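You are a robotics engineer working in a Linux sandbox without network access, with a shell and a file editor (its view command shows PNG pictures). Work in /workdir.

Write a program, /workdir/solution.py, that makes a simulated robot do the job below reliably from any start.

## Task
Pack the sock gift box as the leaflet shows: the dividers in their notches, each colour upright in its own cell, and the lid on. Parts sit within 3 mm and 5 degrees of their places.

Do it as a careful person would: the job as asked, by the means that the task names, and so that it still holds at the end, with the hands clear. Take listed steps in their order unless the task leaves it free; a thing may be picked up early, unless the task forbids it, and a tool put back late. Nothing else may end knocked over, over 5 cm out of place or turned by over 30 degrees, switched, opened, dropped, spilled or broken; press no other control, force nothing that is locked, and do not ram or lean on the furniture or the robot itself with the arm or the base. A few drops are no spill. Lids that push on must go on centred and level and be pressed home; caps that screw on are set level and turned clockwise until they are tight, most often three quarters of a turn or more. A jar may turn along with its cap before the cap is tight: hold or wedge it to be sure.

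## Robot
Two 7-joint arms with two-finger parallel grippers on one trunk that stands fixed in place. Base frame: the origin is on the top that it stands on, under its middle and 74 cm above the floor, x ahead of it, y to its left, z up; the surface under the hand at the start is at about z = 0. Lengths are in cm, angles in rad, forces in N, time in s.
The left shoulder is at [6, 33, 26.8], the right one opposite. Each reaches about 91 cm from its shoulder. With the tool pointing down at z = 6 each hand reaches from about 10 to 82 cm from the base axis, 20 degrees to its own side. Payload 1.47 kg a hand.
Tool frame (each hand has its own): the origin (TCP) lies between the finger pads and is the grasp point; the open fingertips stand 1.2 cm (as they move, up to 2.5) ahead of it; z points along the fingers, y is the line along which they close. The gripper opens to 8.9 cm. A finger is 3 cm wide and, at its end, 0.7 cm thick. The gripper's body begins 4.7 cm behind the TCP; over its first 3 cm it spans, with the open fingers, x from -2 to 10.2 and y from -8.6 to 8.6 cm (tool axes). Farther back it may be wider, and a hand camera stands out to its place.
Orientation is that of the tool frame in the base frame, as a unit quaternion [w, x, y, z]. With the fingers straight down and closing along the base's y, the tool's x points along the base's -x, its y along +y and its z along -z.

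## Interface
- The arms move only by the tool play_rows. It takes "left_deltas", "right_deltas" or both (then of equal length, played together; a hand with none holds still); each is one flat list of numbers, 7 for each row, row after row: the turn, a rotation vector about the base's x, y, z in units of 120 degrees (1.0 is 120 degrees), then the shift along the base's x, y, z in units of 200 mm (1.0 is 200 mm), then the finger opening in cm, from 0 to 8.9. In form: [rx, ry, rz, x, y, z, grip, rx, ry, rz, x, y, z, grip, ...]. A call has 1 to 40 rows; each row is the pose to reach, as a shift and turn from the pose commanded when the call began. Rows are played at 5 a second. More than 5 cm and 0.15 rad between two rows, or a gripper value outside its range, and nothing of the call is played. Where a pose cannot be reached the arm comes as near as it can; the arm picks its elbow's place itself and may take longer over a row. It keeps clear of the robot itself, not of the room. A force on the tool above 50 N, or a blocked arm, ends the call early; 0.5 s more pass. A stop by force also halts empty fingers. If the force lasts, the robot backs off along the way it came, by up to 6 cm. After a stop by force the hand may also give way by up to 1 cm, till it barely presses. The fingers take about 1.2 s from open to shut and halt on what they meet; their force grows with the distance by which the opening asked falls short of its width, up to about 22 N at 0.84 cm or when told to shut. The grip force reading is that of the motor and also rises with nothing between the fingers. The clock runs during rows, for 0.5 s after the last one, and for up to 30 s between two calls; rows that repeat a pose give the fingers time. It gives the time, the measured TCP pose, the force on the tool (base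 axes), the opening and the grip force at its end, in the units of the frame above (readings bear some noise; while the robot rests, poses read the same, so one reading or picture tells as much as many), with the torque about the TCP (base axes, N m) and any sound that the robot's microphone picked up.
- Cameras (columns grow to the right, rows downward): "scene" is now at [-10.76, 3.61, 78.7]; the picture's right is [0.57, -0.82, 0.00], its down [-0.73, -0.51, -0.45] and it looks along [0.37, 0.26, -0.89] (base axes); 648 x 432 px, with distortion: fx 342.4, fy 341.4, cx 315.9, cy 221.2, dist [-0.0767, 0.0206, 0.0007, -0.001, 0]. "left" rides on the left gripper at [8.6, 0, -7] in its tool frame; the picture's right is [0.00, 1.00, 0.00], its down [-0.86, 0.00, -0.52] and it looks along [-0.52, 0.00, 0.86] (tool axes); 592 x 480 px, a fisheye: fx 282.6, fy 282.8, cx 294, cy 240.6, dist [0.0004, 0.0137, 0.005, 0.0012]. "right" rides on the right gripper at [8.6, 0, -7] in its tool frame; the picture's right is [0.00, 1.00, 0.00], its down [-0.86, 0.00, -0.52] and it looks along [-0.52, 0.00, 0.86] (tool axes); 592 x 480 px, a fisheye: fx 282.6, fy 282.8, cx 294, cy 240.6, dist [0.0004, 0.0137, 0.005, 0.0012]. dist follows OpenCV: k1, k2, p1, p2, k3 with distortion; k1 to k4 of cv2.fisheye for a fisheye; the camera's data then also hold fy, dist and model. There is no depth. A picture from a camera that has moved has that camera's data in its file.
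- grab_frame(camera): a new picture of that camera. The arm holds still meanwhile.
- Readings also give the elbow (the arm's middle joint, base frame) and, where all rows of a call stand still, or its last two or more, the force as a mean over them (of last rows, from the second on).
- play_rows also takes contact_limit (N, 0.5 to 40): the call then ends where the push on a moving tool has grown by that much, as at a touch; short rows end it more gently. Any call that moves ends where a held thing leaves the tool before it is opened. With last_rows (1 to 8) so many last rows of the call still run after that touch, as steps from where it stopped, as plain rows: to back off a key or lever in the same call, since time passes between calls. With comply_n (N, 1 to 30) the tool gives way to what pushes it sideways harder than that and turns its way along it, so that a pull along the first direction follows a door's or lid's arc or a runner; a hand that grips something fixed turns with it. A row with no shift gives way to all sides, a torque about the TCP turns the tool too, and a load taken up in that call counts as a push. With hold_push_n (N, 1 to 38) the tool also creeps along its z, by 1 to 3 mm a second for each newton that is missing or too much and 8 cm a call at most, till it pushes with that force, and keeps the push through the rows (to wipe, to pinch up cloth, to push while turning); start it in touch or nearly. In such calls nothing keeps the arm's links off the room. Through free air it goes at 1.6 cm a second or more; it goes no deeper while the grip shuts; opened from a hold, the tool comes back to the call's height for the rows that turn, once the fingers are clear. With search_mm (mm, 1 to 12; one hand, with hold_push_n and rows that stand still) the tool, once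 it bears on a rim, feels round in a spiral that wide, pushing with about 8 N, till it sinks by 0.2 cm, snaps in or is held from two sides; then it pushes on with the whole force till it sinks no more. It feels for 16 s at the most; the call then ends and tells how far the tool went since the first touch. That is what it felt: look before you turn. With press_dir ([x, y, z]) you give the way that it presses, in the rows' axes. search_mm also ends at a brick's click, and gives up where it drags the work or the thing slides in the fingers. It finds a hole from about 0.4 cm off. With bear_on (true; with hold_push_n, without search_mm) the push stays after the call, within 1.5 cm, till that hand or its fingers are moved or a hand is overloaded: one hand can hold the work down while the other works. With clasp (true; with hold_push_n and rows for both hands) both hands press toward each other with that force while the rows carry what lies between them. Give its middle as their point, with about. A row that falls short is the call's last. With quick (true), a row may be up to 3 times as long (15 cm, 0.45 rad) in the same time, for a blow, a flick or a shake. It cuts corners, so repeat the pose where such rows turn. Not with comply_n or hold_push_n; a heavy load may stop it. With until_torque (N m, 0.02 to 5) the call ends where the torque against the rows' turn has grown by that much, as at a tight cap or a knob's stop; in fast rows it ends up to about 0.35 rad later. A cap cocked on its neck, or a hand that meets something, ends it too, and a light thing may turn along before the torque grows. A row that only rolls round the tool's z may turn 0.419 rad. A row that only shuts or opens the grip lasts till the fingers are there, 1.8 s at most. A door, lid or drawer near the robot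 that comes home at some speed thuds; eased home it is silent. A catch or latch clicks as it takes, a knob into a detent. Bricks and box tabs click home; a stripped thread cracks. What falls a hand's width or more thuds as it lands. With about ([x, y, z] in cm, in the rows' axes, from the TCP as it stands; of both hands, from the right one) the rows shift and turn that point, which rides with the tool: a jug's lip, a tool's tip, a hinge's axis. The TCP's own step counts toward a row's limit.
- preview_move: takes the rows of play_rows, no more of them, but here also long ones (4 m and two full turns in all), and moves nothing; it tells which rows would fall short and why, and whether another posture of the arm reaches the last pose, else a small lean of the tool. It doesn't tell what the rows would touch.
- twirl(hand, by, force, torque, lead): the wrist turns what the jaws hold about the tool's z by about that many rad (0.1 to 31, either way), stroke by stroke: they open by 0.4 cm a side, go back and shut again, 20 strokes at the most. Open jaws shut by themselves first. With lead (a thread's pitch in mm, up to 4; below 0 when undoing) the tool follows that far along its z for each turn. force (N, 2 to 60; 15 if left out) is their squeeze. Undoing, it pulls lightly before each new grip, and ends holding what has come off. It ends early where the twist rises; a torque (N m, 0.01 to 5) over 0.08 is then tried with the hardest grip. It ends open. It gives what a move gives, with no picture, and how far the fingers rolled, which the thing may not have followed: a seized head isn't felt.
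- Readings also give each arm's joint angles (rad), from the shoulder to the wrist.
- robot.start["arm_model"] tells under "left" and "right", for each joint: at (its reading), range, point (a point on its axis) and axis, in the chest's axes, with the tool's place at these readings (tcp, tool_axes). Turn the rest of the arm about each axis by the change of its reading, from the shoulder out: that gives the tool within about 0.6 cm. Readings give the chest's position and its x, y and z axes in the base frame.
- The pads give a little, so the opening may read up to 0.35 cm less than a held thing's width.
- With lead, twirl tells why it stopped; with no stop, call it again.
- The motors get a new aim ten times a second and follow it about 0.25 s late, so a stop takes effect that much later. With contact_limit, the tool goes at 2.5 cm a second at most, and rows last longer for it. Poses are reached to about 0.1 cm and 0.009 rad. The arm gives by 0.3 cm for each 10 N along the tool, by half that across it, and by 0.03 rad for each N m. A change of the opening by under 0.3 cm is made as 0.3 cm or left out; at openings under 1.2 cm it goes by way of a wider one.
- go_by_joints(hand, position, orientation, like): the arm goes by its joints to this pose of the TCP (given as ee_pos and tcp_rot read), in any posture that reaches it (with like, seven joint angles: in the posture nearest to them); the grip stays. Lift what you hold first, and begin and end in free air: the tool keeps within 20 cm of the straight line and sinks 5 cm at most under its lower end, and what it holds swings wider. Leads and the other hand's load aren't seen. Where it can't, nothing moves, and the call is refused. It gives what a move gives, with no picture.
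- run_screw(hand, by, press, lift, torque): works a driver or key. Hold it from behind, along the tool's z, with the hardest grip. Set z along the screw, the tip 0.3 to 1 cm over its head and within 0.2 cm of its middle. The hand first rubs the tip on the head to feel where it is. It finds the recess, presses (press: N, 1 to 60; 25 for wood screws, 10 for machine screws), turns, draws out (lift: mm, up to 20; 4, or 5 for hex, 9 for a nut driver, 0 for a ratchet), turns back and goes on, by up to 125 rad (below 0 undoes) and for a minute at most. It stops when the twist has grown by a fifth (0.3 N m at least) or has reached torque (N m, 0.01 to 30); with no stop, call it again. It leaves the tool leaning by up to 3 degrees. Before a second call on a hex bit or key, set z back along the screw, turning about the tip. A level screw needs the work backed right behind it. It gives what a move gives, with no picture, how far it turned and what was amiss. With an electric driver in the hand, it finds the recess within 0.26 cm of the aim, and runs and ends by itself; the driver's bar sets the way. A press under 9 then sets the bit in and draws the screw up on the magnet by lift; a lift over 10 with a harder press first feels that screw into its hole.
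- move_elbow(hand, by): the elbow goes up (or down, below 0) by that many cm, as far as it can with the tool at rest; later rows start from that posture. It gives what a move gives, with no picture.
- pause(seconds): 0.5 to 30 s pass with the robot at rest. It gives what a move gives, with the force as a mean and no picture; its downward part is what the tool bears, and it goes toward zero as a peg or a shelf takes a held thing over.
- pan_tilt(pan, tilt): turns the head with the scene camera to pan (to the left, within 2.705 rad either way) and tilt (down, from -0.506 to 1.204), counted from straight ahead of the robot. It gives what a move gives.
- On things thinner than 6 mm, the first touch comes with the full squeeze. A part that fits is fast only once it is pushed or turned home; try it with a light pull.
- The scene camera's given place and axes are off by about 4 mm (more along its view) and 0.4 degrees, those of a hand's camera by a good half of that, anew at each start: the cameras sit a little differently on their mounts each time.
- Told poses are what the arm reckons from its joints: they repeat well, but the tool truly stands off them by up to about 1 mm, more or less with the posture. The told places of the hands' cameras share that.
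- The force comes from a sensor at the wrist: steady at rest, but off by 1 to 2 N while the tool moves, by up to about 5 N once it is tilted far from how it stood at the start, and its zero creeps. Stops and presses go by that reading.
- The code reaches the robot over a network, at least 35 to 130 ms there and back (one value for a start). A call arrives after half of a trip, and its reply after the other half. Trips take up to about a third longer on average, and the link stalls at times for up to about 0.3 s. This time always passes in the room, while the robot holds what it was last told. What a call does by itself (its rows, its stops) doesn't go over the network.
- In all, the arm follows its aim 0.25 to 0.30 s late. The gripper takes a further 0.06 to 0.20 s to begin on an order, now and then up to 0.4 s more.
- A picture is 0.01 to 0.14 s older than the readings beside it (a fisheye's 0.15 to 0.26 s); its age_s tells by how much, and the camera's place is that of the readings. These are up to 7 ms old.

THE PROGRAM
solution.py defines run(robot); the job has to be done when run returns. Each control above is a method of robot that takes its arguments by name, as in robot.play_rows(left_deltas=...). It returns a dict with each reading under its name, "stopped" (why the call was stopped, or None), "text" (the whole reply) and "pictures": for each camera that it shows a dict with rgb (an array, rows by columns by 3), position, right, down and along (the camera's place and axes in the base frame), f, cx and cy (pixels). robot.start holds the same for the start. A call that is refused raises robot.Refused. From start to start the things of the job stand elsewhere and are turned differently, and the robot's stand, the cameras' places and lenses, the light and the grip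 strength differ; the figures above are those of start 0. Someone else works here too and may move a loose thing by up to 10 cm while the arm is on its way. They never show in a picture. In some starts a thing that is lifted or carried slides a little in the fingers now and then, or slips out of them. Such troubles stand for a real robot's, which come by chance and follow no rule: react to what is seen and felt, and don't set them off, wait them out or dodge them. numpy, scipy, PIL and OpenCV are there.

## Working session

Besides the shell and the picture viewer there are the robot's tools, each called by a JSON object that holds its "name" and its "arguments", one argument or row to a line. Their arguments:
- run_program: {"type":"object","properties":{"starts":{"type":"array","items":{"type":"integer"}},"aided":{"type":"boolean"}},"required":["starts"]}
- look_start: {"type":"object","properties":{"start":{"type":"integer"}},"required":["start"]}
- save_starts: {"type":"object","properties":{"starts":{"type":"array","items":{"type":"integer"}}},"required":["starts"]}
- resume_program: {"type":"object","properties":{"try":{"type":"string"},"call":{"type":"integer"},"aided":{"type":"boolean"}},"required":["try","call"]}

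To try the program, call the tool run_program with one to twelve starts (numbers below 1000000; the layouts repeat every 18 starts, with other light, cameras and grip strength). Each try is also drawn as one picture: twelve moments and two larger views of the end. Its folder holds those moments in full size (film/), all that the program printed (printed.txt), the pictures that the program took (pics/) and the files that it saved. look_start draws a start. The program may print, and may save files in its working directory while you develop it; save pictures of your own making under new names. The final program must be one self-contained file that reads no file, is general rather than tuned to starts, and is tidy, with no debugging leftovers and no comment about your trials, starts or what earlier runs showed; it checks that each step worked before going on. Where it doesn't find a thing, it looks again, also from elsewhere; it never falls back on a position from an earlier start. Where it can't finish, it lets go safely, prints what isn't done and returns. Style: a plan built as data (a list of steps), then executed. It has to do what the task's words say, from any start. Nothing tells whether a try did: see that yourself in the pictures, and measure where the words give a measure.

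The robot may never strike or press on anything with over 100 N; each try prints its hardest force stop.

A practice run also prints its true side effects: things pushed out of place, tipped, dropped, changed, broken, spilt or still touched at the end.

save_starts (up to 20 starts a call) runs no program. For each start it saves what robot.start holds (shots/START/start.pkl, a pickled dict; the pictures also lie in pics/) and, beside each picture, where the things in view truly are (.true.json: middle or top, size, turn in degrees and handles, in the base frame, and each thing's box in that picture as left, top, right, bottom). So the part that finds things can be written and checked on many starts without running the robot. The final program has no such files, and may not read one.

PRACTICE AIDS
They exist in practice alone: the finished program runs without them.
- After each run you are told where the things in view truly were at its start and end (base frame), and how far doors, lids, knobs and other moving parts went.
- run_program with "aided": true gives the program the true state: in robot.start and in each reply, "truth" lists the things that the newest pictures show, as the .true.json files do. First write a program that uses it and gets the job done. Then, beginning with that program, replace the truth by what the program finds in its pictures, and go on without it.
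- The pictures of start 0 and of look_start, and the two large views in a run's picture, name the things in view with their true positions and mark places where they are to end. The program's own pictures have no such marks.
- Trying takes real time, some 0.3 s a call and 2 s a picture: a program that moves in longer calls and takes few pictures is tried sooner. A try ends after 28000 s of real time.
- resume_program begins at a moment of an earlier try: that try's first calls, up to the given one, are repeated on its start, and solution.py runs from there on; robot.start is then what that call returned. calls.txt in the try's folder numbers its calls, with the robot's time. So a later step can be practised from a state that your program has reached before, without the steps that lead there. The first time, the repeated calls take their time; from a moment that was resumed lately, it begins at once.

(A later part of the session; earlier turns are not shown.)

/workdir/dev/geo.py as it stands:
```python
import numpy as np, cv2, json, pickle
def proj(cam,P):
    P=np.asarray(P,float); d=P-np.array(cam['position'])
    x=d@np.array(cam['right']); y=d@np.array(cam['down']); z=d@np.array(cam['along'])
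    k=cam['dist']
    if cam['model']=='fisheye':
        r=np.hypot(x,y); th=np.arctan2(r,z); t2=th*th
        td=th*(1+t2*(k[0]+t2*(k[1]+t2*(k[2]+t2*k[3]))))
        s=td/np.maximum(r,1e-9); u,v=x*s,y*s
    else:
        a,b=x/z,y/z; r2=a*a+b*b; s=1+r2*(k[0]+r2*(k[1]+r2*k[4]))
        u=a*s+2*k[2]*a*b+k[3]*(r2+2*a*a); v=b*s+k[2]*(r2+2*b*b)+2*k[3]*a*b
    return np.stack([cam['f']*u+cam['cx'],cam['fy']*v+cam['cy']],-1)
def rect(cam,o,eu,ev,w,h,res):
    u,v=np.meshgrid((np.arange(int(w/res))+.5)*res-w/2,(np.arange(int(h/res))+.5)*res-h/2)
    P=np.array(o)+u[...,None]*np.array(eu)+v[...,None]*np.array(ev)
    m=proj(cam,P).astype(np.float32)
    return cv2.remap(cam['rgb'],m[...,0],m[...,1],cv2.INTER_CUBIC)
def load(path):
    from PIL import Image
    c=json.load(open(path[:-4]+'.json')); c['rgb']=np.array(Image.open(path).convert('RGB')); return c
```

```bash
cd /workdir; R=runs/003_start0; ls $R $R/pics; tail -n +2 $R/printed.txt | cut -c1-330 | head -80; head -20 $R/calls.txt | cut -c1-200
```

```text
runs/003_start0:
calls.txt
film
film.png
log.pkl
pics
printed.txt
solution.py

runs/003_start0/pics:
000_left.json
000_left.png
000_right.json
000_right.png
000_scene.json
000_scene.png
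002_right.json
002_right.png
004_right.json
004_right.png
006_right.json
006_right.png
010_left.json
010_left.png
011_scene.json
011_scene.png
025_left.json
025_left.png
027_left.json
027_left.png
030_left.json
030_left.png
031_scene.json
031_scene.png
033_left.json
033_left.png
034_scene.json
034_scene.png
036_left.json
036_left.png
040_left.json
040_left.png
041_scene.json
041_scene.png
043_left.json
043_left.png
045_left.json
045_left.png
048_left.json
048_left.png
050_left.json
050_left.png
052_left.json
052_left.png
055_left.json
055_left.png
right t 1.4 to [40. 10. 28.] err [0.04 0.02 0.02] [-0.115 -0.115  0.   ] q [ 0.672  0.251  0.269  1.585 -0.07   1.314 -2.192] F [0.3, -0.3, 0.1] w 8.89 0.1 None []
time: 1.4
left_ee_pos: [37.49, 41.04, 30.46]
left_tcp_rot: [0.0, 0.0, 1.0, 0.0]
left_contact_force: [0.0, 0.2, 0.1]
left_moment: [-0.04, 0.0, 0.0]
left_grip_width: 8.89
left_finger_force: 0.0
left_joint angles: [-0.578, -0.55, 0.255, 2.307, 0.134, 1.37, 2.754]
left_elbow: [-2.5, 25.89, 54.41]
right_ee_pos: [40.04, 10.02, 28.02]
right_tcp_rot: [0.001, 0.0, 1.0, -0.001]
right_contact_force: [0.3, -0.3, 0.1]
right_moment: [0.05, 0.04, -0.01]
right_grip_width: 8.89
right_finger_force: 0.1
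right_joint angles: [0.672, 0.251, 0.269, 1.585, -0.07, 1.314, -2.192]
right_elbow: [14.7, -24.3, 53.92]
right joints allow a turn about the tool's z of: [5.411, -0.873]
chest position: [-0.0, -0.01, 26.8]
chest axes: [[1.0, 0.0, 0.0], [0.0, 1.0, 0.0], [0.0, 0.0, 1.0]]
head pan, tilt: [0.602, 1.101]
dict_keys(['stopped', 'text', 'taken', 'truth', 'pictures']) taken
right t 3.1 to [44. 16. 22.] err [-0.05  0.   -0.07] [-0.054  0.362  0.175] q [ 0.747  0.291  0.25   1.827 -0.483  0.73  -2.203] F [-0.1, -0.1, -0.2] w 8.89 0.0 None []
right t 4.5 to [42. 22. 22.] err [ 0.01 -0.04 -0.01] [ 0.077  0.006 -0.025] q [ 0.99   0.346  0.112  1.838 -1.087  0.607 -1.587] F [0.3, 0.0, 0.2] w 8.89 0.0 None []
right t 7.2 to [35. -5. 30.] err [-0.09  0.08  0.05] [ 0.    -0.229  0.115] q [ 0.733 -0.258  0.035  2.103  0.007  1.295 -2.379] F [0.0, -0.3, -0.2] w 8.89 0.0 None []
time: 11.8
left_ee_pos: [32.97, 31.0, 21.98]
left_tcp_rot: [0.001, -0.002, 1.0, 0.0]
left_contact_force: [-0.1, 0.0, 0.4]
left_moment: [0.0, -0.02, 0.0]
left_grip_width: 8.89
left_finger_force: 0.1
left_joint angles: [0.592, -0.166, -0.457, 2.225, 3.058, -1.065, 0.183]
left_elbow: [7.1, 35.02, 56.5]
right_ee_pos: [34.98, -4.9, 30.03]
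right_tcp_rot: [0.001, -0.001, 1.0, -0.001]
right_contact_force: [0.0, -0.3, 0.0]
right_moment: [0.04, 0.01, -0.01]
right_grip_width: 8.89
right_finger_force: 0.0
right_joint angles: [0.733, -0.255, 0.035, 2.098, 0.005, 1.299, -2.377]
right_elbow: [4.2, -34.41, 56.49]
chest position: [-0.0, -0.01, 26.8]
chest axes: [[1.0, 0.0, 0.0], [0.0, 1.0, 0.0], [0.0, 0.0, 1.0]]
head pan, tilt: [0.602, 1.101]
preview [24.7, 30, 22] every row is in reach
preview [24.7, 30, 22] every row is in reach
preview [24.7, 30, 22] every row is in reach
preview [24.7, 30, 6] every row is in reach
preview [24.7, 30, 6] every row is in reach
preview [24.7, 30, 6] every row is in reach
preview [21.8, 32, 7] left hand would fall short: row 6, 7 (row 6: the arm would meet the robot's body; short by 0.3 cm and 0.0 rad; no clear posture reaches the last pose from here; it does with the tool turned by [0.0, 0.262, 0.0] rad about the base axes)
preview [21.8, 32, 7] every row is in reach
preview [21.8, 32, 7] every row is in reach
preview [19, 36, 7] left hand would fall short: row 6, 7, 8 (row 6: the arm would meet the robot's body; short by 1.8 cm and 0.0 rad; no clear posture reaches the last pose from here; it does with the tool turned by [-0.367, 0.367, 0.0] rad about the base axes)
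preview [19, 36, 7] left hand would fall short: row 13, 14 (row 13: the arm would meet the robot's body; short by 1.4 cm and 0.105 rad; no clear posture reaches the last pose from here)
preview [19, 36, 7] left hand would fall short: row 12, 13, 14 (row 12: the arm would meet the robot's body; short by 1.1 cm and 0.087 rad; no clear posture reaches the last pose from here)
left t 13.7 to [27. 30. 18.] err [0.06 0.01 0.  ] [ 0.    -0.229 -0.229] q [ 0.59  -0.323 -0.354  2.494  3.005 -0.955  0.328] F [-0.1, 0.1, 0.0] w 8.89 0.1 None []
left t 15.7 to [25. 30. 14.] err [-0.03 -0.03  0.  ] [ 0.343  0.23  -0.028] q [ 0.785 -0.344 -0.489  2.621  2.923 -0.843 -0.318] F [0.0, 0.1, 0.2] w 8.89 0.0 None []
left t 17.7 to [25. 30. 14.] err [-0.03  0.02 -0.02] [-0.     0.324 -0.081] q [ 1.011 -0.403 -0.66   2.632  2.824 -0.864 -0.972] F [-0.1, -0.2, 0.1] w 8.89 0.1 None []
left t 19.4 to [25. 30.  9.] err [ 0.01 -0.05 -0.01] [-0.085 -0.242  0.055] q [ 1.066 -0.264 -0.768  2.69   2.845 -0.661 -1.052] F [0.0, -0.1, 0.1] w 0.31 0.1 None []
left t 20.8 to [25. 36.  9.] err [-0.07  0.08  0.02] [-0.242  0.085 -0.107] q [ 0.972 -0.344 -0.935  2.702  2.714 -0.696 -1.204] F [0.2, 0.3, 0.4] w 7.75 0.0 None []
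left t 24.3 to [25. 30. 18.] err [ 0.11 -0.01  0.08] [0.    0.    0.344] q [ 0.529 -0.386 -0.278  2.55   3.016 -0.969  0.347] F [0.1, -0.2, 0.5] w 8.89 0.1 None []
left t 27.5 to [25. 30. 14.] err [ 0.02 -0.03 -0.04] [-0.159  0.165 -0.107] q [ 0.4   -0.298 -0.199  2.615  3.068 -0.824  1.792] F [0.1, 0.0, 0.3] w 8.89 0.0 None []
left t 28.8 to [25. 36.  9.] err [-0.08  0.05 -0.09] [-0.08   0.082  0.055] q [ 0.318 -0.19  -0.417  2.679  3.014 -0.641  1.546] F [0.3, 0.1, 0.0] w 8.89 0.1 None []
left t 32.0 to [40. 31. 16.] err [ 0.02 -0.03  0.04] [0.    0.115 0.   ] q [ 2.073 -0.49  -1.709  2.103  2.573 -1.045  0.658] F [-0.7, 0.3, -0.3] w 8.89 0.0 None []
left t 33.1 to [44. 31. 12.] err [ 0.06 -0.03 -0.05] [0.    0.    0.115] q [ 2.3   -0.641 -1.911  2.     2.426 -1.03   0.735] F [0.1, 0.0, 0.4] w 8.89 0.1 None []
left t 36.3 to [22. 60. 16.] err [-0.04  0.04  0.1 ] [-0.342 -0.46  -0.26 ] q [ 0.801 -0.546 -1.499  2.218  2.515 -1.058  0.225] F [-0.2, -0.3, 0.4] w 8.89 0.0 None []
left t 37.5 to [22. 62. 10.] err [ 0.01 -0.04  0.03] [0.265 0.317 0.245] q [ 1.009 -0.6   -1.756  2.239  2.375 -0.941  0.312] F [-0.1, 0.2, 0.5] w 8.89 0.0 None []
left t 41.0 to [20. 60. 14.] err [-0.01  0.01 -0.01] [-0.    -0.    -0.386] q [ 0.791 -0.298 -1.695  2.25   2.756 -0.89   1.478] F [0.1, 0.0, 0.2] w 8.89 0.0 None []
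1 1.4 s play_rows
2 1.4 s grab_frame
3 3.1 s play_rows
4 3.2 s grab_frame
5 4.5 s play_rows
6 4.6 s grab_frame
7 7.2 s play_rows
8 11.8 s go_by_joints
9 11.8 s grab_frame
10 11.9 s grab_frame
11 11.9 s preview_move
12 12.0 s preview_move
13 12.0 s preview_move
14 12.1 s preview_move
15 12.1 s preview_move
16 12.2 s preview_move
17 12.2 s preview_move
18 12.3 s preview_move
19 12.3 s preview_move
20 12.4 s preview_move
```

View /workdir/runs/003_start0/film.png

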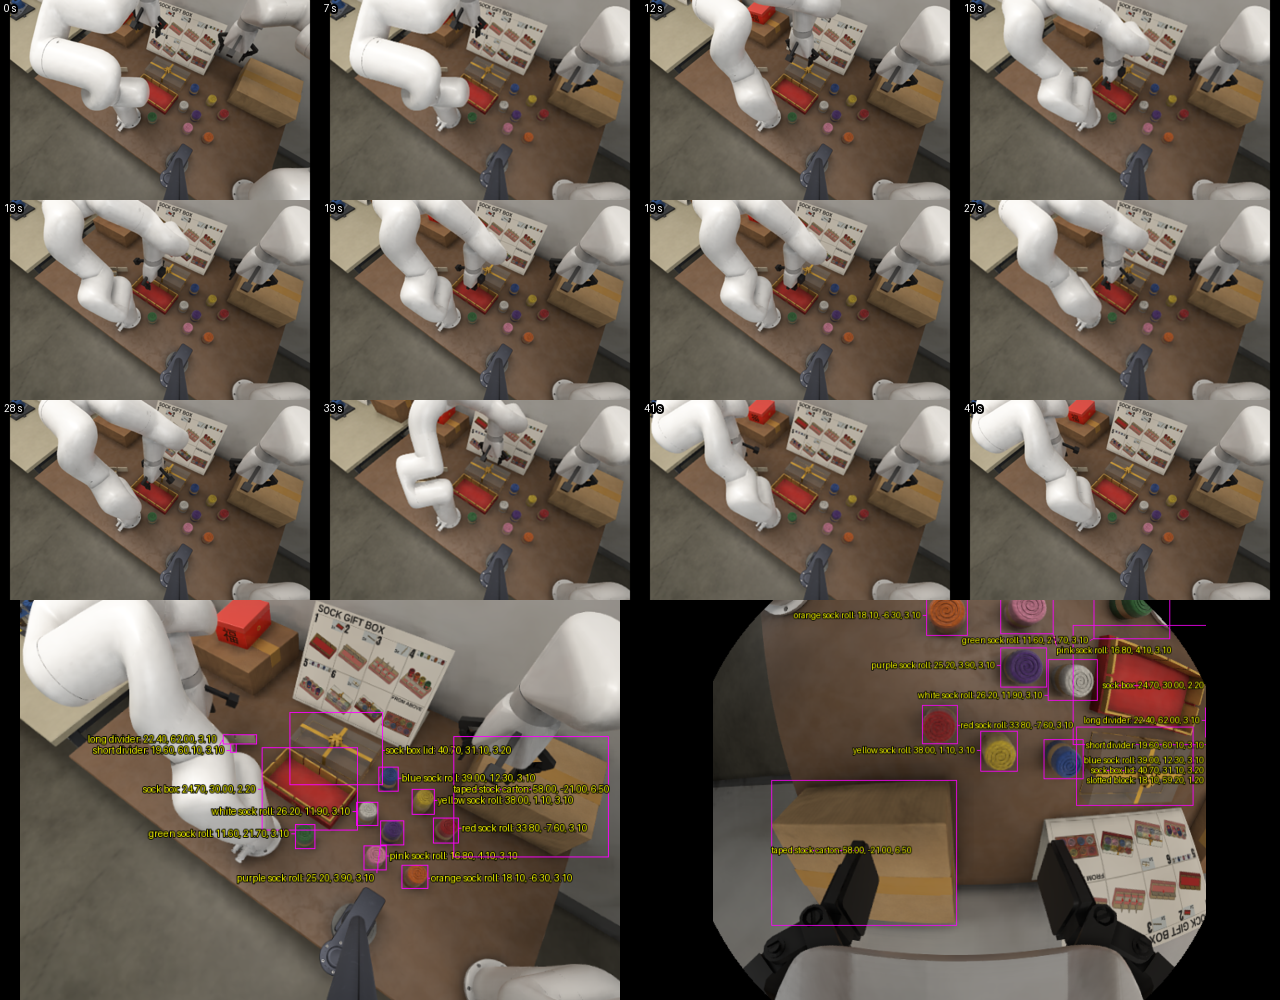

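```bash
cd /workdir; cat > dev/mont.py <<'E'
import sys
from PIL import Image, ImageDraw
def mont(files,out,cols=3,scale=1):
    ims=[Image.open(f).convert('RGB') for f in files]
    w=int(max(i.width for i in ims)*scale); h=int(max(i.height for i in ims)*scale)
    W=Image.new('RGB',(w*min(cols,len(ims)),h*((len(ims)+cols-1)//cols)))
    for k,(i,f) in enumerate(zip(ims,files)):
        i=i.resize((int(i.width*scale),int(i.height*scale)),Image.LANCZOS); ImageDraw.Draw(i).text((2,2),f.split('/')[-1],fill=(255,255,0)); W.paste(i,(k%cols*w,k//cols*h))
    W.save(out)
if __name__=='__main__':
    import glob
    run,cols,scale=sys.argv[1],int(sys.argv[2]),float(sys.argv[3])
    d=glob.glob(f'runs/{run}_*')[0]
    mont([glob.glob(f'{d}/pics/{int(n):03d}_*.png')[0] for n in sys.argv[4:]],'out/z.png',cols,scale)
E
python3 dev/mont.py 003 3 1.1 6 25 30 33 36 43; cp out/z.png out/z1.png; python3 dev/mont.py 003 3 1.1 45 48 50 52 55 40
```

```text
(no output)
```

View /workdir/out/z1.png

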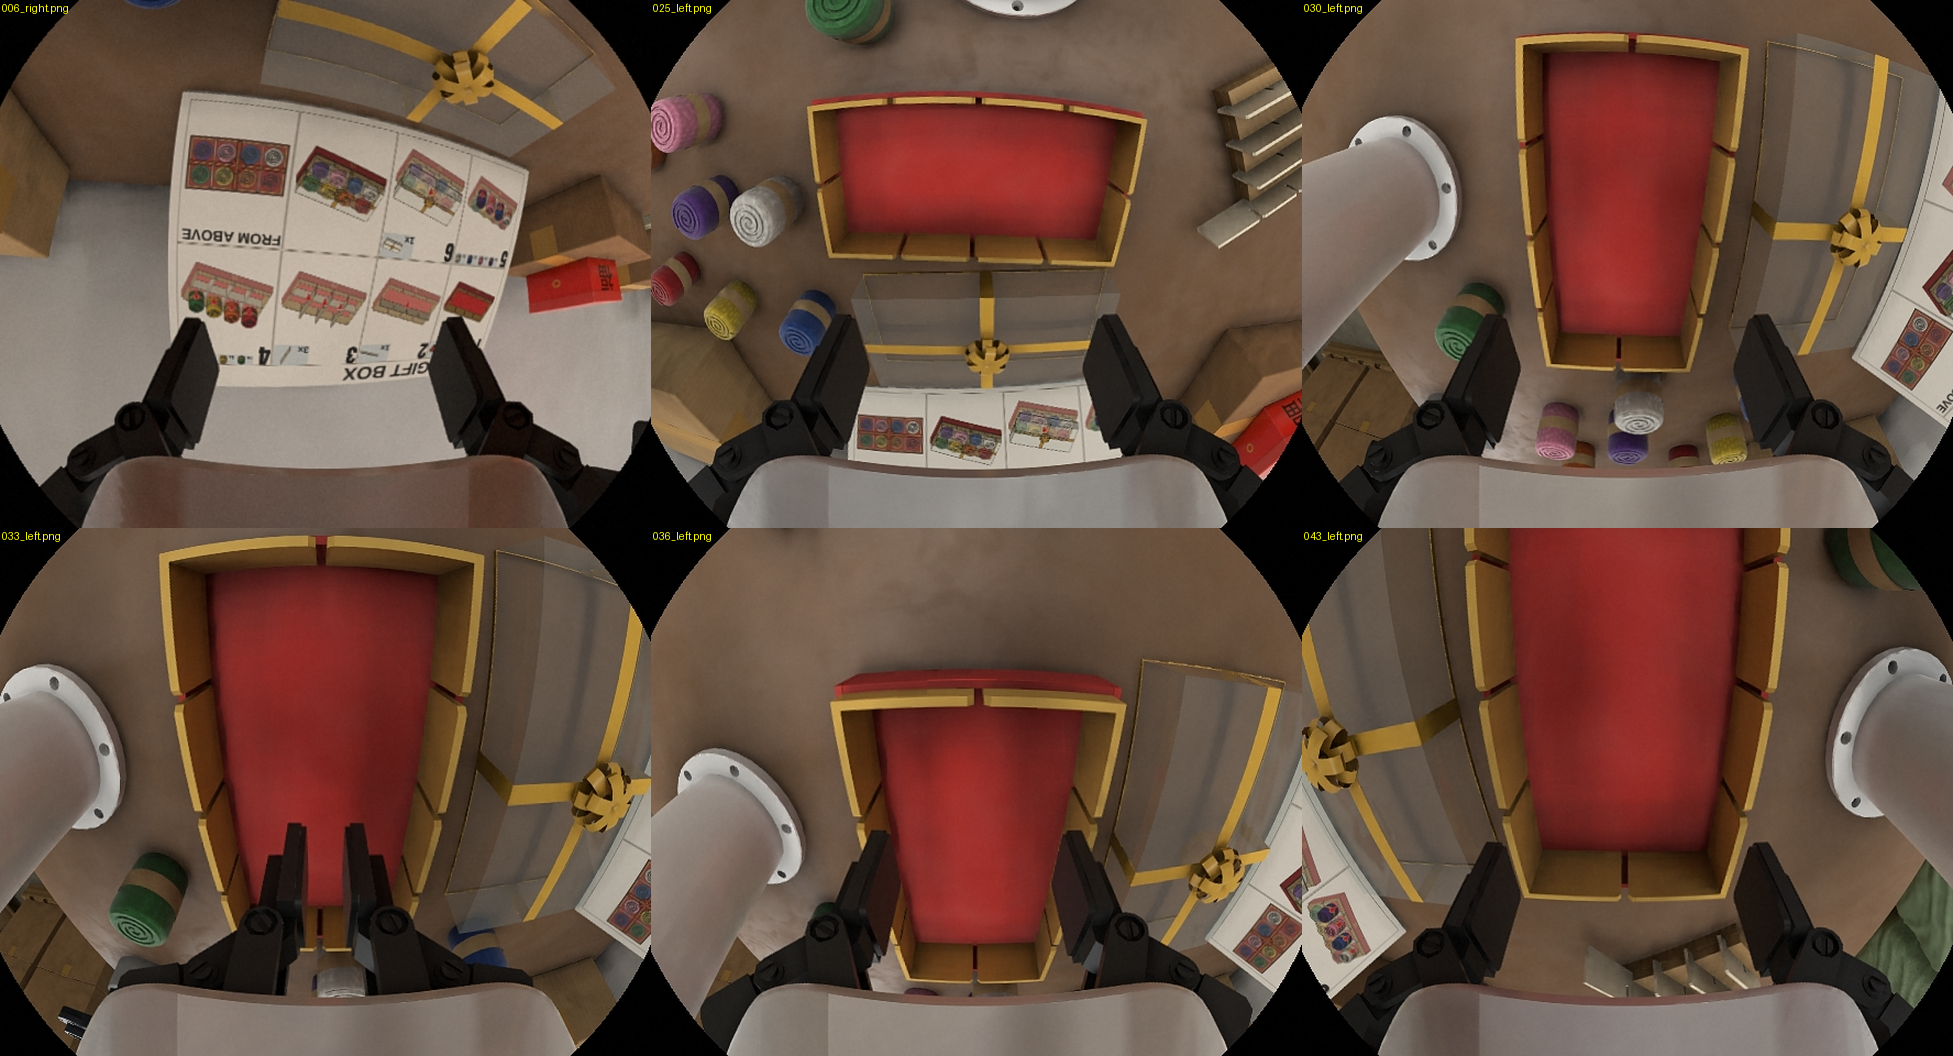

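View /workdir/out/z.png

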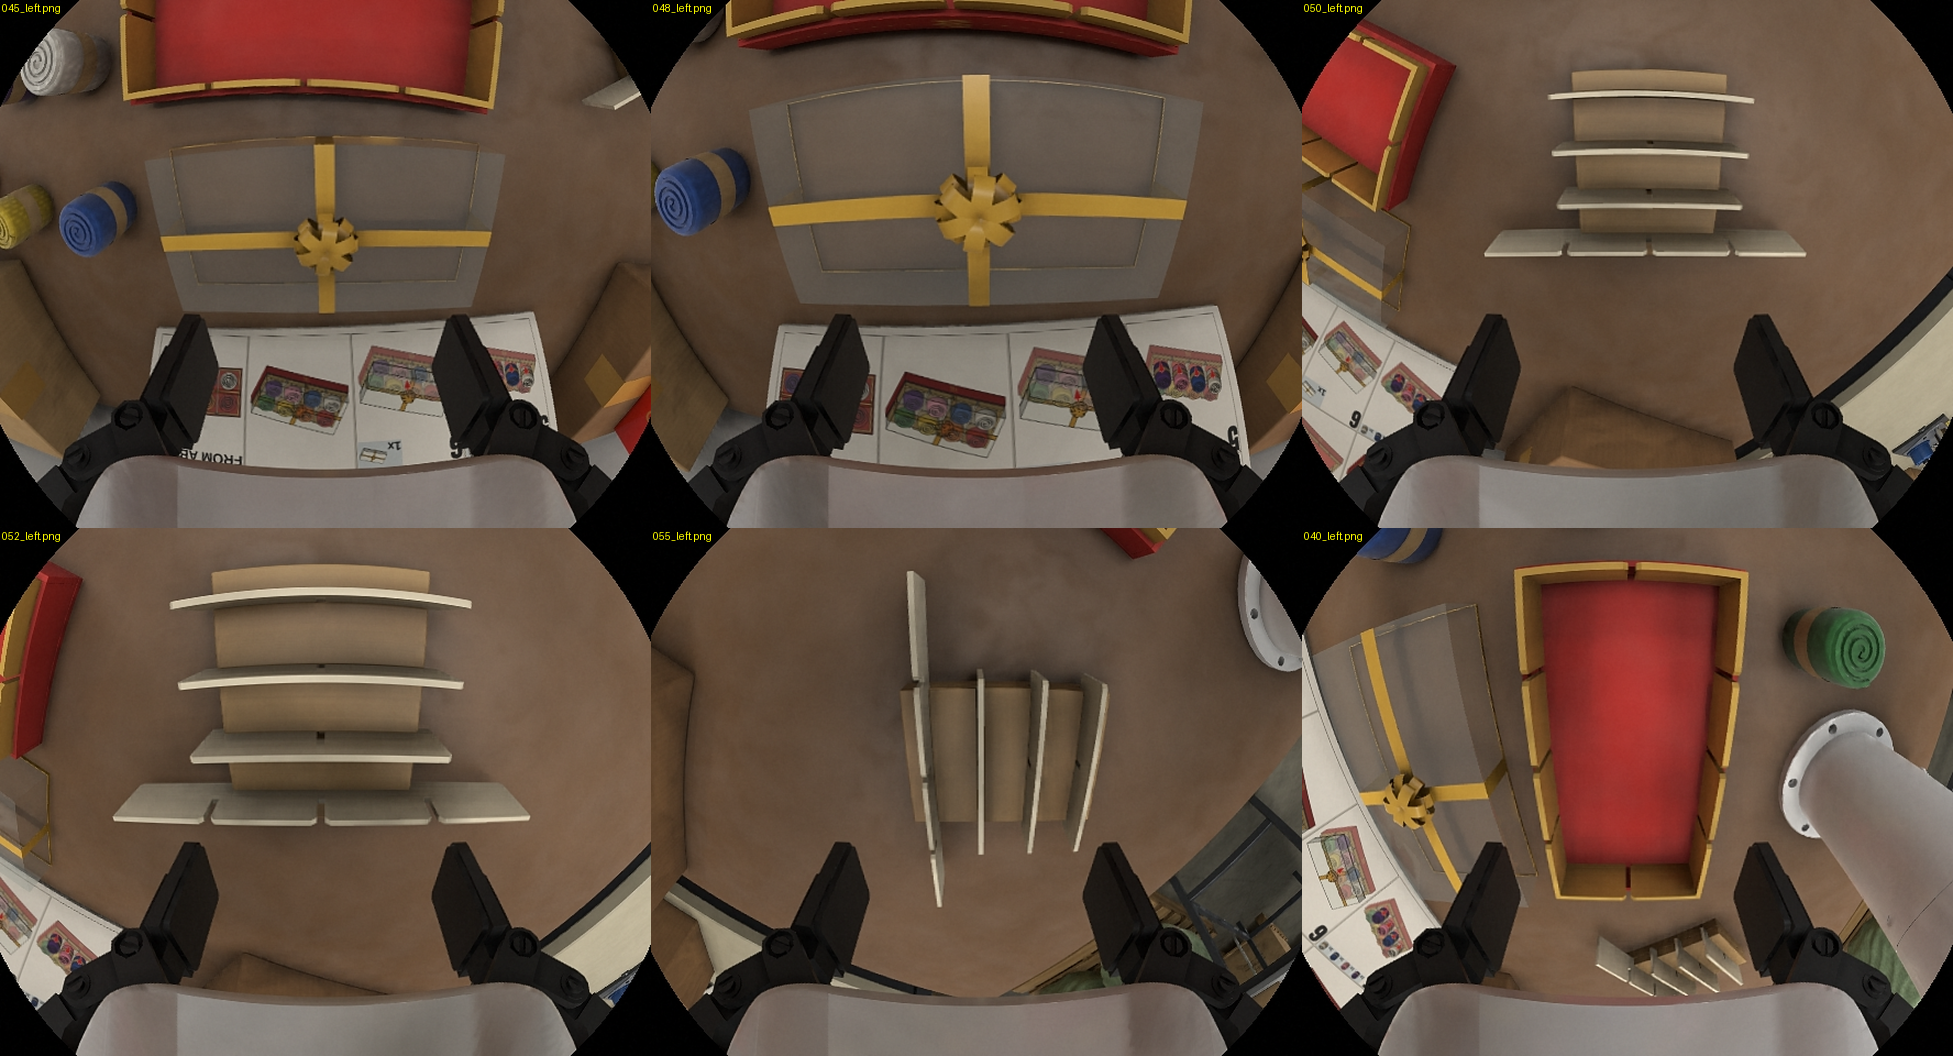

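```bash
cd /workdir; cat >> dev/geo.py <<'E'
def grid(im,w,h,res,step=1):
    im=im.copy()
    for x in np.arange(-int(w/2),w/2,step):
        u=int(round((x+w/2)/res)); cv2.line(im,(u,0),(u,12),(0,255,255),1); cv2.putText(im,f'{x:g}',(u+2,22),0,.35,(0,255,255))
        for y in np.arange(-int(h/2),h/2,step):
            v=int(round((y+h/2)/res)); cv2.circle(im,(u,v),1,(0,255,255),-1)
    for y in np.arange(-int(h/2),h/2,step):
        v=int(round((y+h/2)/res)); cv2.line(im,(0,v),(12,v),(0,255,255),1); cv2.putText(im,f'{y:g}',(14,v+4),0,.35,(0,255,255))
    return im
def save(im,p='out/z.png'): cv2.imwrite(p,im[...,::-1])
E
cat > dev/m.py <<'E'
from geo import *
R='runs/003_start0/pics/'
a=np.radians(-92); eu=np.array([np.cos(a),np.sin(a),0]); ev=np.array([np.sin(a),-np.cos(a),0])
A=[grid(rect(load(R+n+'_left.png'),[24.7,30,4.4],eu,ev,27,15,.03),27,15,.03) for n in ['033','040']]
a=np.radians(-57); eu=np.array([np.cos(a),np.sin(a),0]); ev=np.array([np.sin(a),-np.cos(a),0])
B=[grid(rect(load(R+'052_left.png'),[18.1,59.2,5],eu,ev,27,15,.03),27,15,.03)]
a=np.radians(-89); eu=np.array([np.cos(a),np.sin(a),0]); ev=np.array([np.sin(a),-np.cos(a),0])
B+=[grid(rect(load(R+'048_left.png'),[40.7,31.1,4.2],eu,ev,27,15,.03),27,15,.03)]
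save(np.hstack([np.vstack(A),np.vstack(B)]))
E
python3 dev/m.py
```

```text
(no output)
```

View /workdir/out/z.png

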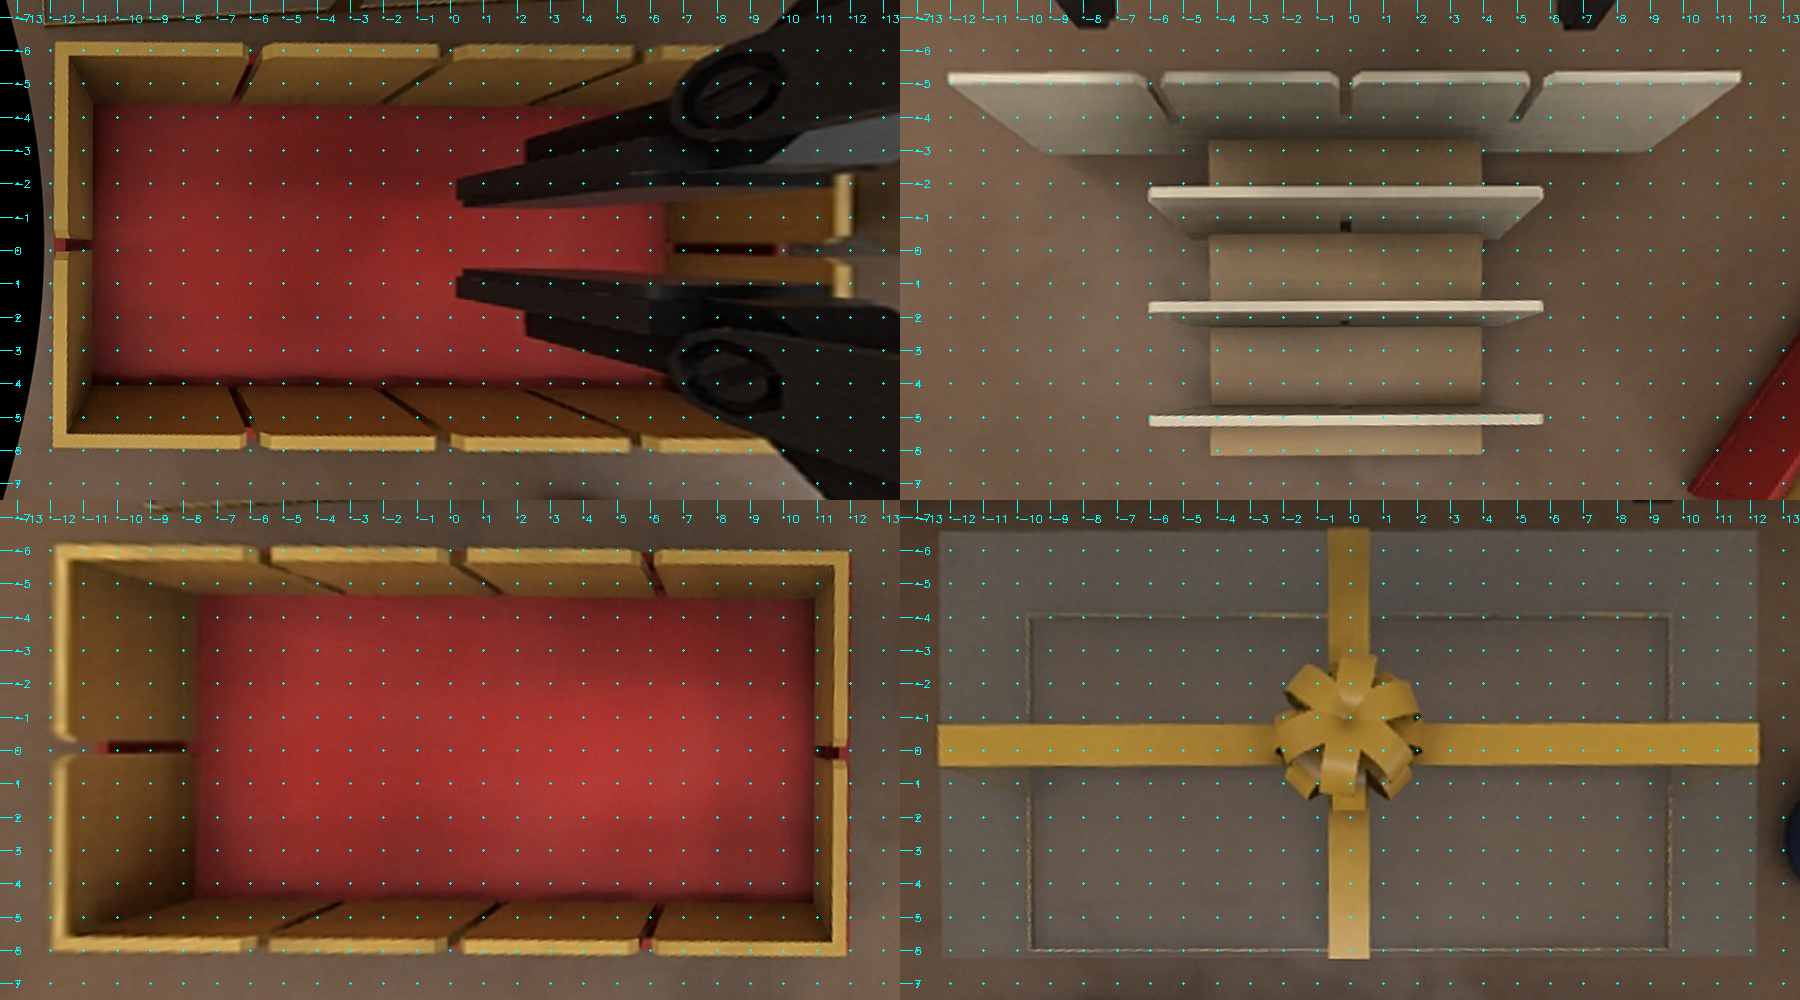

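{"name": "save_starts", "arguments": {
  "starts": [18,19,20,21,22,23,24,25,26,27,28,29,30,31,32,33,34,35,36,37]
}}

```text
shots/18: start.pkl, pics/000_scene.true.json, pics/000_right.true.json, pics/000_left.true.json
shots/19: start.pkl, pics/000_scene.true.json, pics/000_right.true.json, pics/000_left.true.json
shots/20: start.pkl, pics/000_scene.true.json, pics/000_right.true.json, pics/000_left.true.json
shots/21: start.pkl, pics/000_scene.true.json, pics/000_right.true.json, pics/000_left.true.json
shots/22: start.pkl, pics/000_scene.true.json, pics/000_right.true.json, pics/000_left.true.json
shots/23: start.pkl, pics/000_scene.true.json, pics/000_right.true.json, pics/000_left.true.json
shots/24: start.pkl, pics/000_scene.true.json, pics/000_right.true.json, pics/000_left.true.json
shots/25: start.pkl, pics/000_scene.true.json, pics/000_right.true.json, pics/000_left.true.json
shots/26: start.pkl, pics/000_scene.true.json, pics/000_right.true.json, pics/000_left.true.json
shots/27: start.pkl, pics/000_scene.true.json, pics/000_right.true.json, pics/000_left.true.json
shots/28: start.pkl, pics/000_scene.true.json, pics/000_right.true.json, pics/000_left.true.json
shots/29: start.pkl, pics/000_scene.true.json, pics/000_right.true.json, pics/000_left.true.json
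shots/30: start.pkl, pics/000_scene.true.json, pics/000_right.true.json, pics/000_left.true.json
shots/31: start.pkl, pics/000_scene.true.json, pics/000_right.true.json, pics/000_left.true.json
shots/32: start.pkl, pics/000_scene.true.json, pics/000_right.true.json, pics/000_left.true.json
shots/33: start.pkl, pics/000_scene.true.json, pics/000_right.true.json, pics/000_left.true.json
shots/34: start.pkl, pics/000_scene.true.json, pics/000_right.true.json, pics/000_left.true.json
shots/35: start.pkl, pics/000_scene.true.json, pics/000_right.true.json, pics/000_left.true.json
shots/36: start.pkl, pics/000_scene.true.json, pics/000_right.true.json, pics/000_left.true.json
shots/37: start.pkl, pics/000_scene.true.json, pics/000_right.true.json, pics/000_left.true.json
```

```bash
cd /workdir; cat >> dev/geo.py <<'E'
def truth(s):
    T={}
    for c in ['scene','left','right']:
        for x in json.load(open(f'shots/{s}/pics/000_{c}.true.json'))['things']: T[(x['name'],tuple(x['centre']))]=x
    return list(T.values())
def start(s): return pickle.load(open(f'shots/{s}/start.pkl','rb'))
E
cat > dev/m.py <<'E'
from geo import *
from PIL import Image
W=Image.new('RGB',(324*6,216*4+240))
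for i,s in enumerate(range(14,38)):
    W.paste(Image.open(f'shots/{s}/pics/000_scene.png').resize((324,216)),(i%6*324,i//6*216))
for i,s in enumerate(range(20,26)):
    W.paste(Image.open(f'shots/{s}/pics/000_right.png').resize((296,240)),(i*324,864))
W.save('out/z.png')
for s in [0,18,36,1,19,37]:
    st=start(s); print(s,st['left_ee_pos'],[(x['name'][:9],x['centre'][:2],x['yaw']) for x in truth(s)][:7]); print({k:(v if k in('f','cx','cy','dist','position') else '') for k,v in st['pictures']['left'].items() if k in('f','cx','cy','dist')}, st['pictures']['scene']['f'],st['pictures']['scene']['position'])
E
python3 dev/m.py
```

```text
0 [37.49, 41.04, 30.47] [('sock box', [24.7, 30.0], -92.0), ('long divi', [22.4, 62.0], -57.0), ('short div', [13.9, 56.4], -57.0), ('short div', [16.7, 58.3], -57.0), ('short div', [19.6, 60.1], -57.0), ('red sock ', [33.8, -7.6], -63.0), ('orange so', [18.1, -6.3], -25.0)]
{'f': 282.6, 'cx': 294.0, 'cy': 240.6, 'dist': array([0.0004, 0.0137, 0.005 , 0.0012])} 342.4 [-10.76   3.61  78.7 ]
18 [6.86, 73.04, 26.99] [('sock box', [24.7, 30.0], -92.0), ('long divi', [22.4, 62.0], -57.0), ('short div', [13.9, 56.4], -57.0), ('short div', [16.7, 58.3], -57.0), ('short div', [19.6, 60.1], -57.0), ('red sock ', [33.8, -7.6], -63.0), ('orange so', [18.1, -6.3], -25.0)]
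{'f': 282.6, 'cx': 294.0, 'cy': 240.6, 'dist': array([0.0004, 0.0137, 0.005 , 0.0012])} 330.4 [-10.59   3.52  78.78]
36 [6.86, 73.03, 32.97] [('sock box', [24.7, 30.0], -92.0), ('long divi', [22.4, 62.0], -57.0), ('short div', [13.9, 56.4], -57.0), ('short div', [16.7, 58.3], -57.0), ('short div', [19.6, 60.1], -57.0), ('red sock ', [33.8, -7.6], -63.0), ('orange so', [18.1, -6.3], -25.0)]
{'f': 282.6, 'cx': 294.0, 'cy': 240.6, 'dist': array([0.0004, 0.0137, 0.005 , 0.0012])} 348.3 [-10.27   3.09  78.84]
1 [6.86, 73.05, 32.58] [('sock box', [26.8, 31.5], -91.0), ('long divi', [27.1, 57.1], -115.0), ('short div', [17.9, 61.4], -115.0), ('short div', [21.0, 60.0], -115.0), ('short div', [24.1, 58.6], -115.0), ('red sock ', [33.0, -8.9], -94.0), ('orange so', [20.0, -5.8], -44.0)]
{'f': 282.6, 'cx': 294.0, 'cy': 240.6, 'dist': array([0.0004, 0.0137, 0.005 , 0.0012])} 275.2 [-10.19   3.04  78.88]
19 [33.15, 47.03, 35.3] [('sock box', [26.8, 31.5], -91.0), ('long divi', [27.1, 57.1], -115.0), ('short div', [17.9, 61.4], -115.0), ('short div', [21.0, 60.0], -115.0), ('short div', [24.0, 58.6], -115.0), ('red sock ', [33.0, -8.9], -94.0), ('orange so', [20.0, -5.8], -44.0)]
{'f': 282.6, 'cx': 294.0, 'cy': 240.6, 'dist': array([0.0004, 0.0137, 0.005 , 0.0012])} 321.8 [-11.03   4.23  78.85]
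37 [42.23, 48.2, 28.73] [('sock box', [26.8, 31.5], -91.0), ('long divi', [27.1, 57.1], -115.0), ('short div', [17.9, 61.4], -115.0), ('short div', [21.0, 60.0], -115.0), ('short div', [24.0, 58.6], -115.0), ('red sock ', [33.0, -8.9], -94.0), ('orange so', [20.0, -5.8], -44.0)]
{'f': 282.6, 'cx': 294.0, 'cy': 240.6, 'dist': array([0.0004, 0.0137, 0.005 , 0.0012])} 337.2 [-10.28   3.13  78.84]
```

View /workdir/out/z.png

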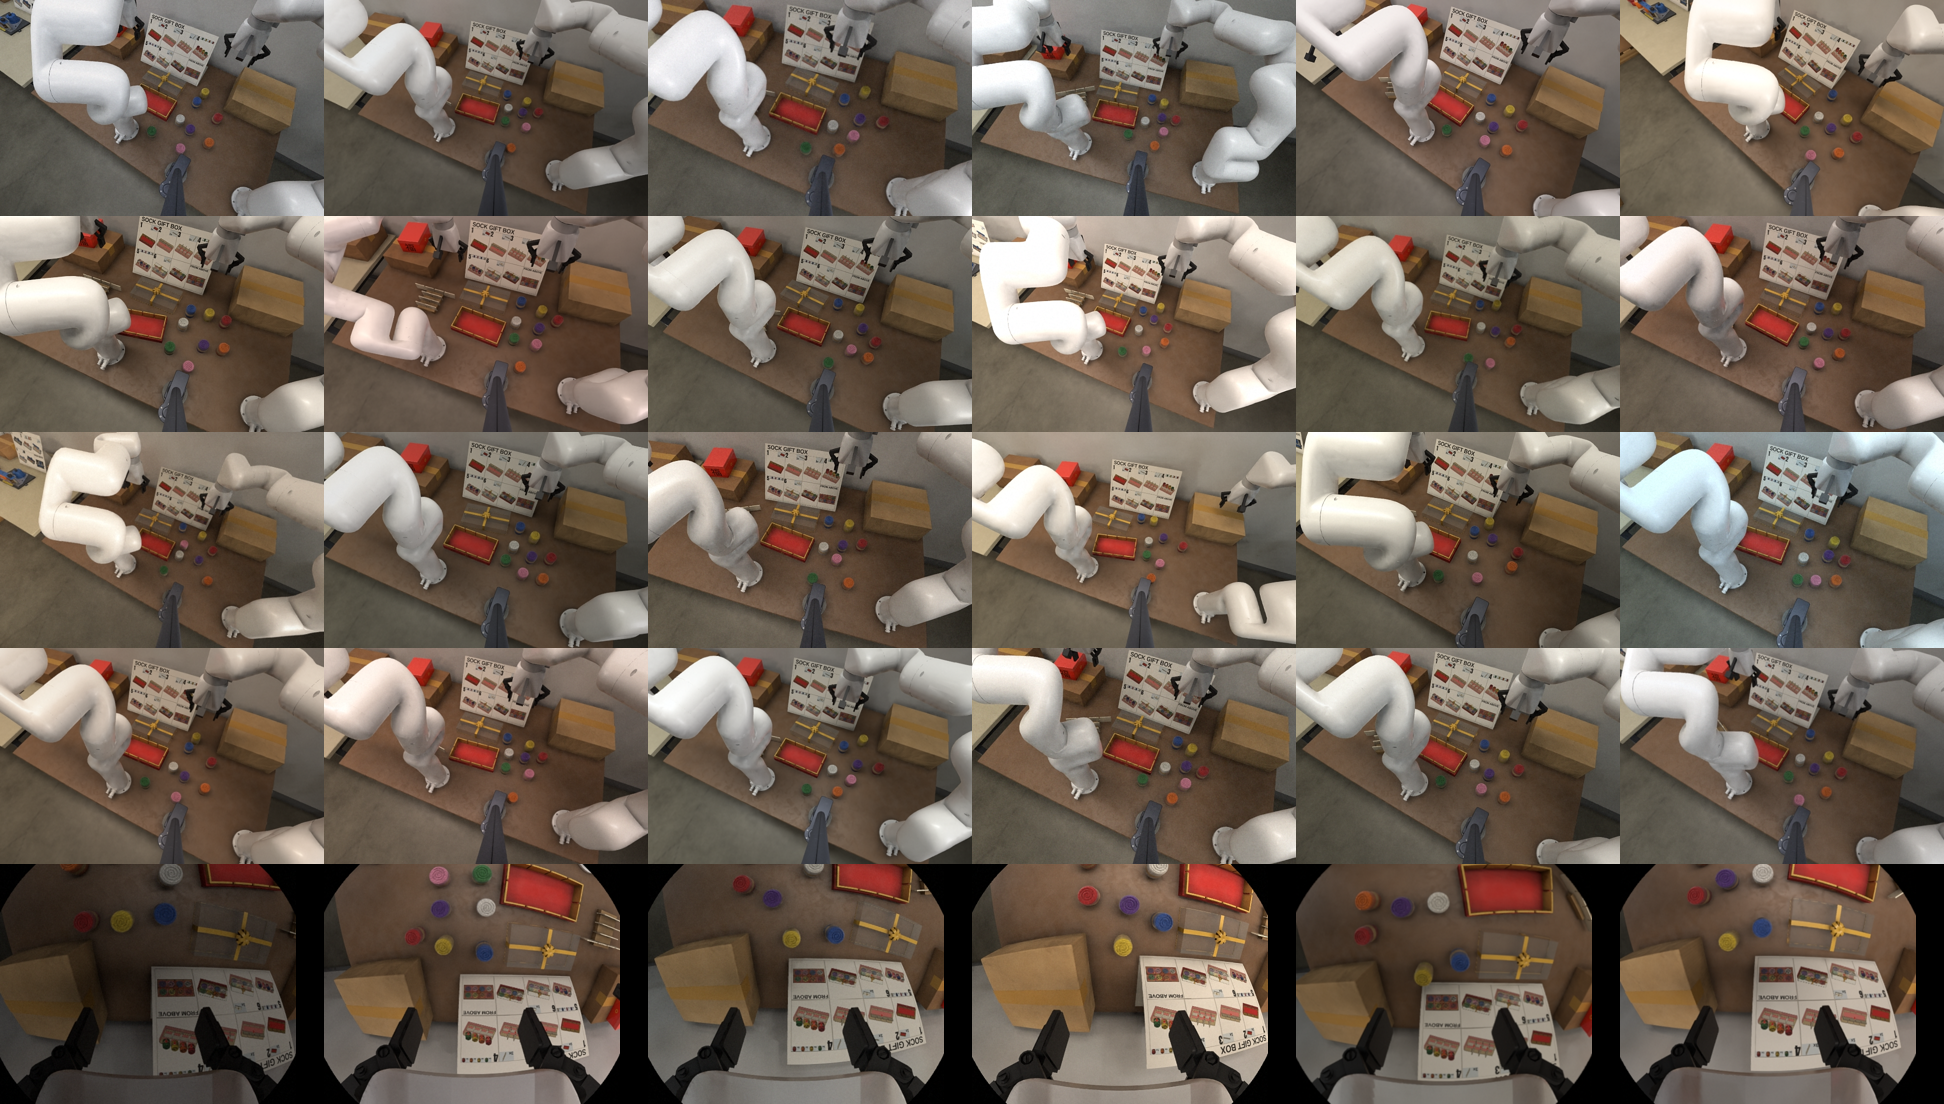

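```bash
cd /workdir; cat > dev/m.py <<'E'
from geo import *
import collections
np.set_printoptions(precision=2,suppress=True,linewidth=200)
D=collections.defaultdict(list); TB=[]
for s in range(38):
    st=start(s); T=truth(s)
    for c in ['scene','left','right']:
        cam=st['pictures'][c]
        top=rect(cam,[27,20,0],[0,-1,0],[-1,0,0],90,44,.5).reshape(-1,3).astype(float)
        top=top[top.min(1)>8]
        L=np.log(top); a=L[:,0]-L[:,1]; b=L[:,1]-L[:,2]
        H,ea,eb=np.histogram2d(a,b,bins=[np.arange(.1,.7,.02),np.arange(0,.7,.02)])
        H=cv2.GaussianBlur(H,(0,0),1); i,j=np.unravel_index(H.argmax(),H.shape)
        m=(abs(a-ea[i]-.01)<.05)&(abs(b-eb[j]-.01)<.05)
        tab=np.median(top[m],0); TB.append((s,c,tab,m.mean()))
        for x in json.load(open(f'shots/{s}/pics/000_{c}.true.json'))['things']:
            if 'roll' in x['name'] and 'box' in x:
                p=np.array(x['centre'][:2]+[6.2]); uv=proj(cam,p)
                if not(15<uv[0]<cam['rgb'].shape[1]-15 and 15<uv[1]<cam['rgb'].shape[0]-15): continue
                v=np.median(rect(cam,p,[1,0,0],[0,1,0],2.4,2.4,.1).reshape(-1,3),0)+1
                if v.max()<10: continue
                l=np.log(v/tab); D[x['name'],c=='scene'].append([l[0]-l[1],l[1]-l[2],l.mean(),*(v/tab)])
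t=np.array([x[2] for x in TB]); print(np.percentile(t,[0,10,50,90,100],axis=0)); print(np.percentile(np.c_[np.log(t[:,0]/t[:,1]),np.log(t[:,1]/t[:,2]),[x[3] for x in TB]],[0,10,50,90,100],axis=0))
for k in sorted(D):
    a=np.array(D[k]); print(k,len(a),'med',np.median(a,0),'lo',np.percentile(a,3,0)[:3],'hi',np.percentile(a,97,0)[:3])
E
python3 dev/m.py
```

```text
[[ 50.   39.   30. ]
 [ 79.3  61.   45. ]
 [ 91.   71.   54. ]
 [107.7  82.7  65.4]
 [186.  151.  101. ]]
[[0.11 0.14 0.25]
 [0.21 0.22 0.29]
 [0.26 0.27 0.35]
 [0.31 0.34 0.43]
 [0.4  0.43 0.47]]
('blue sock roll', False) 66 med [-0.52 -0.73 -0.16  0.47  0.8   1.65] lo [-0.61 -0.8  -0.29] hi [-0.3  -0.48  0.22]
('blue sock roll', True) 38 med [-0.53 -0.76 -0.12  0.48  0.83  1.73] lo [-0.57 -0.8  -0.23] hi [-0.46 -0.67 -0.05]
('green sock roll', False) 4 med [-0.67  0.17 -0.13  0.59  1.16  0.97] lo [-0.69  0.15 -0.33] hi [-0.63  0.22 -0.07]
('green sock roll', True) 38 med [-0.76  0.26 -0.22  0.53  1.1   0.87] lo [-0.79  0.22 -0.4 ] hi [-0.71  0.29 -0.14]
('orange sock roll', False) 4 med [ 0.43  0.5  -0.02  1.54  1.    0.6 ] lo [ 0.42  0.47 -0.15] hi [0.44 0.53 0.01]
('orange sock roll', True) 38 med [0.42 0.48 0.01 1.57 1.02 0.63] lo [ 0.4   0.4  -0.07] hi [0.45 0.54 0.13]
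('pink sock roll', False) 8 med [ 0.24 -0.4   0.43  1.59  1.25  1.82] lo [ 0.15 -0.42  0.33] hi [ 0.27 -0.36  0.59]
('pink sock roll', True) 38 med [ 0.24 -0.41  0.5   1.68  1.32  2.  ] lo [ 0.22 -0.43  0.44] hi [ 0.26 -0.38  0.57]
('purple sock roll', False) 26 med [ 0.13 -0.86 -0.19  0.68  0.59  1.42] lo [-0.07 -0.92 -0.32] hi [ 0.17 -0.65  0.12]
('purple sock roll', True) 38 med [ 0.12 -0.88 -0.12  0.71  0.63  1.51] lo [ 0.07 -0.93 -0.24] hi [ 0.15 -0.77 -0.07]
('red sock roll', False) 36 med [ 0.89 -0.23 -0.39  1.16  0.46  0.59] lo [ 0.58 -0.26 -0.54] hi [ 0.96 -0.2  -0.11]
('red sock roll', True) 38 med [ 0.85 -0.24 -0.33  1.16  0.5   0.64] lo [ 0.7  -0.28 -0.46] hi [ 0.92 -0.2  -0.22]
('white sock roll', False) 28 med [-0.21 -0.18  0.67  1.6   1.97  2.37] lo [-0.25 -0.24  0.56] hi [-0.19 -0.15  0.82]
('white sock roll', True) 38 med [-0.21 -0.19  0.74  1.71  2.1   2.55] lo [-0.23 -0.21  0.67] hi [-0.19 -0.17  0.79]
('yellow sock roll', False) 55 med [-0.06  0.8   0.16  1.43  1.53  0.7 ] lo [-0.14  0.25 -0.09] hi [-0.04  0.9   0.46]
('yellow sock roll', True) 38 med [-0.07  0.76  0.19  1.47  1.58  0.74] lo [-0.09  0.68 -0.06] hi [-0.05  0.81  0.27]
```

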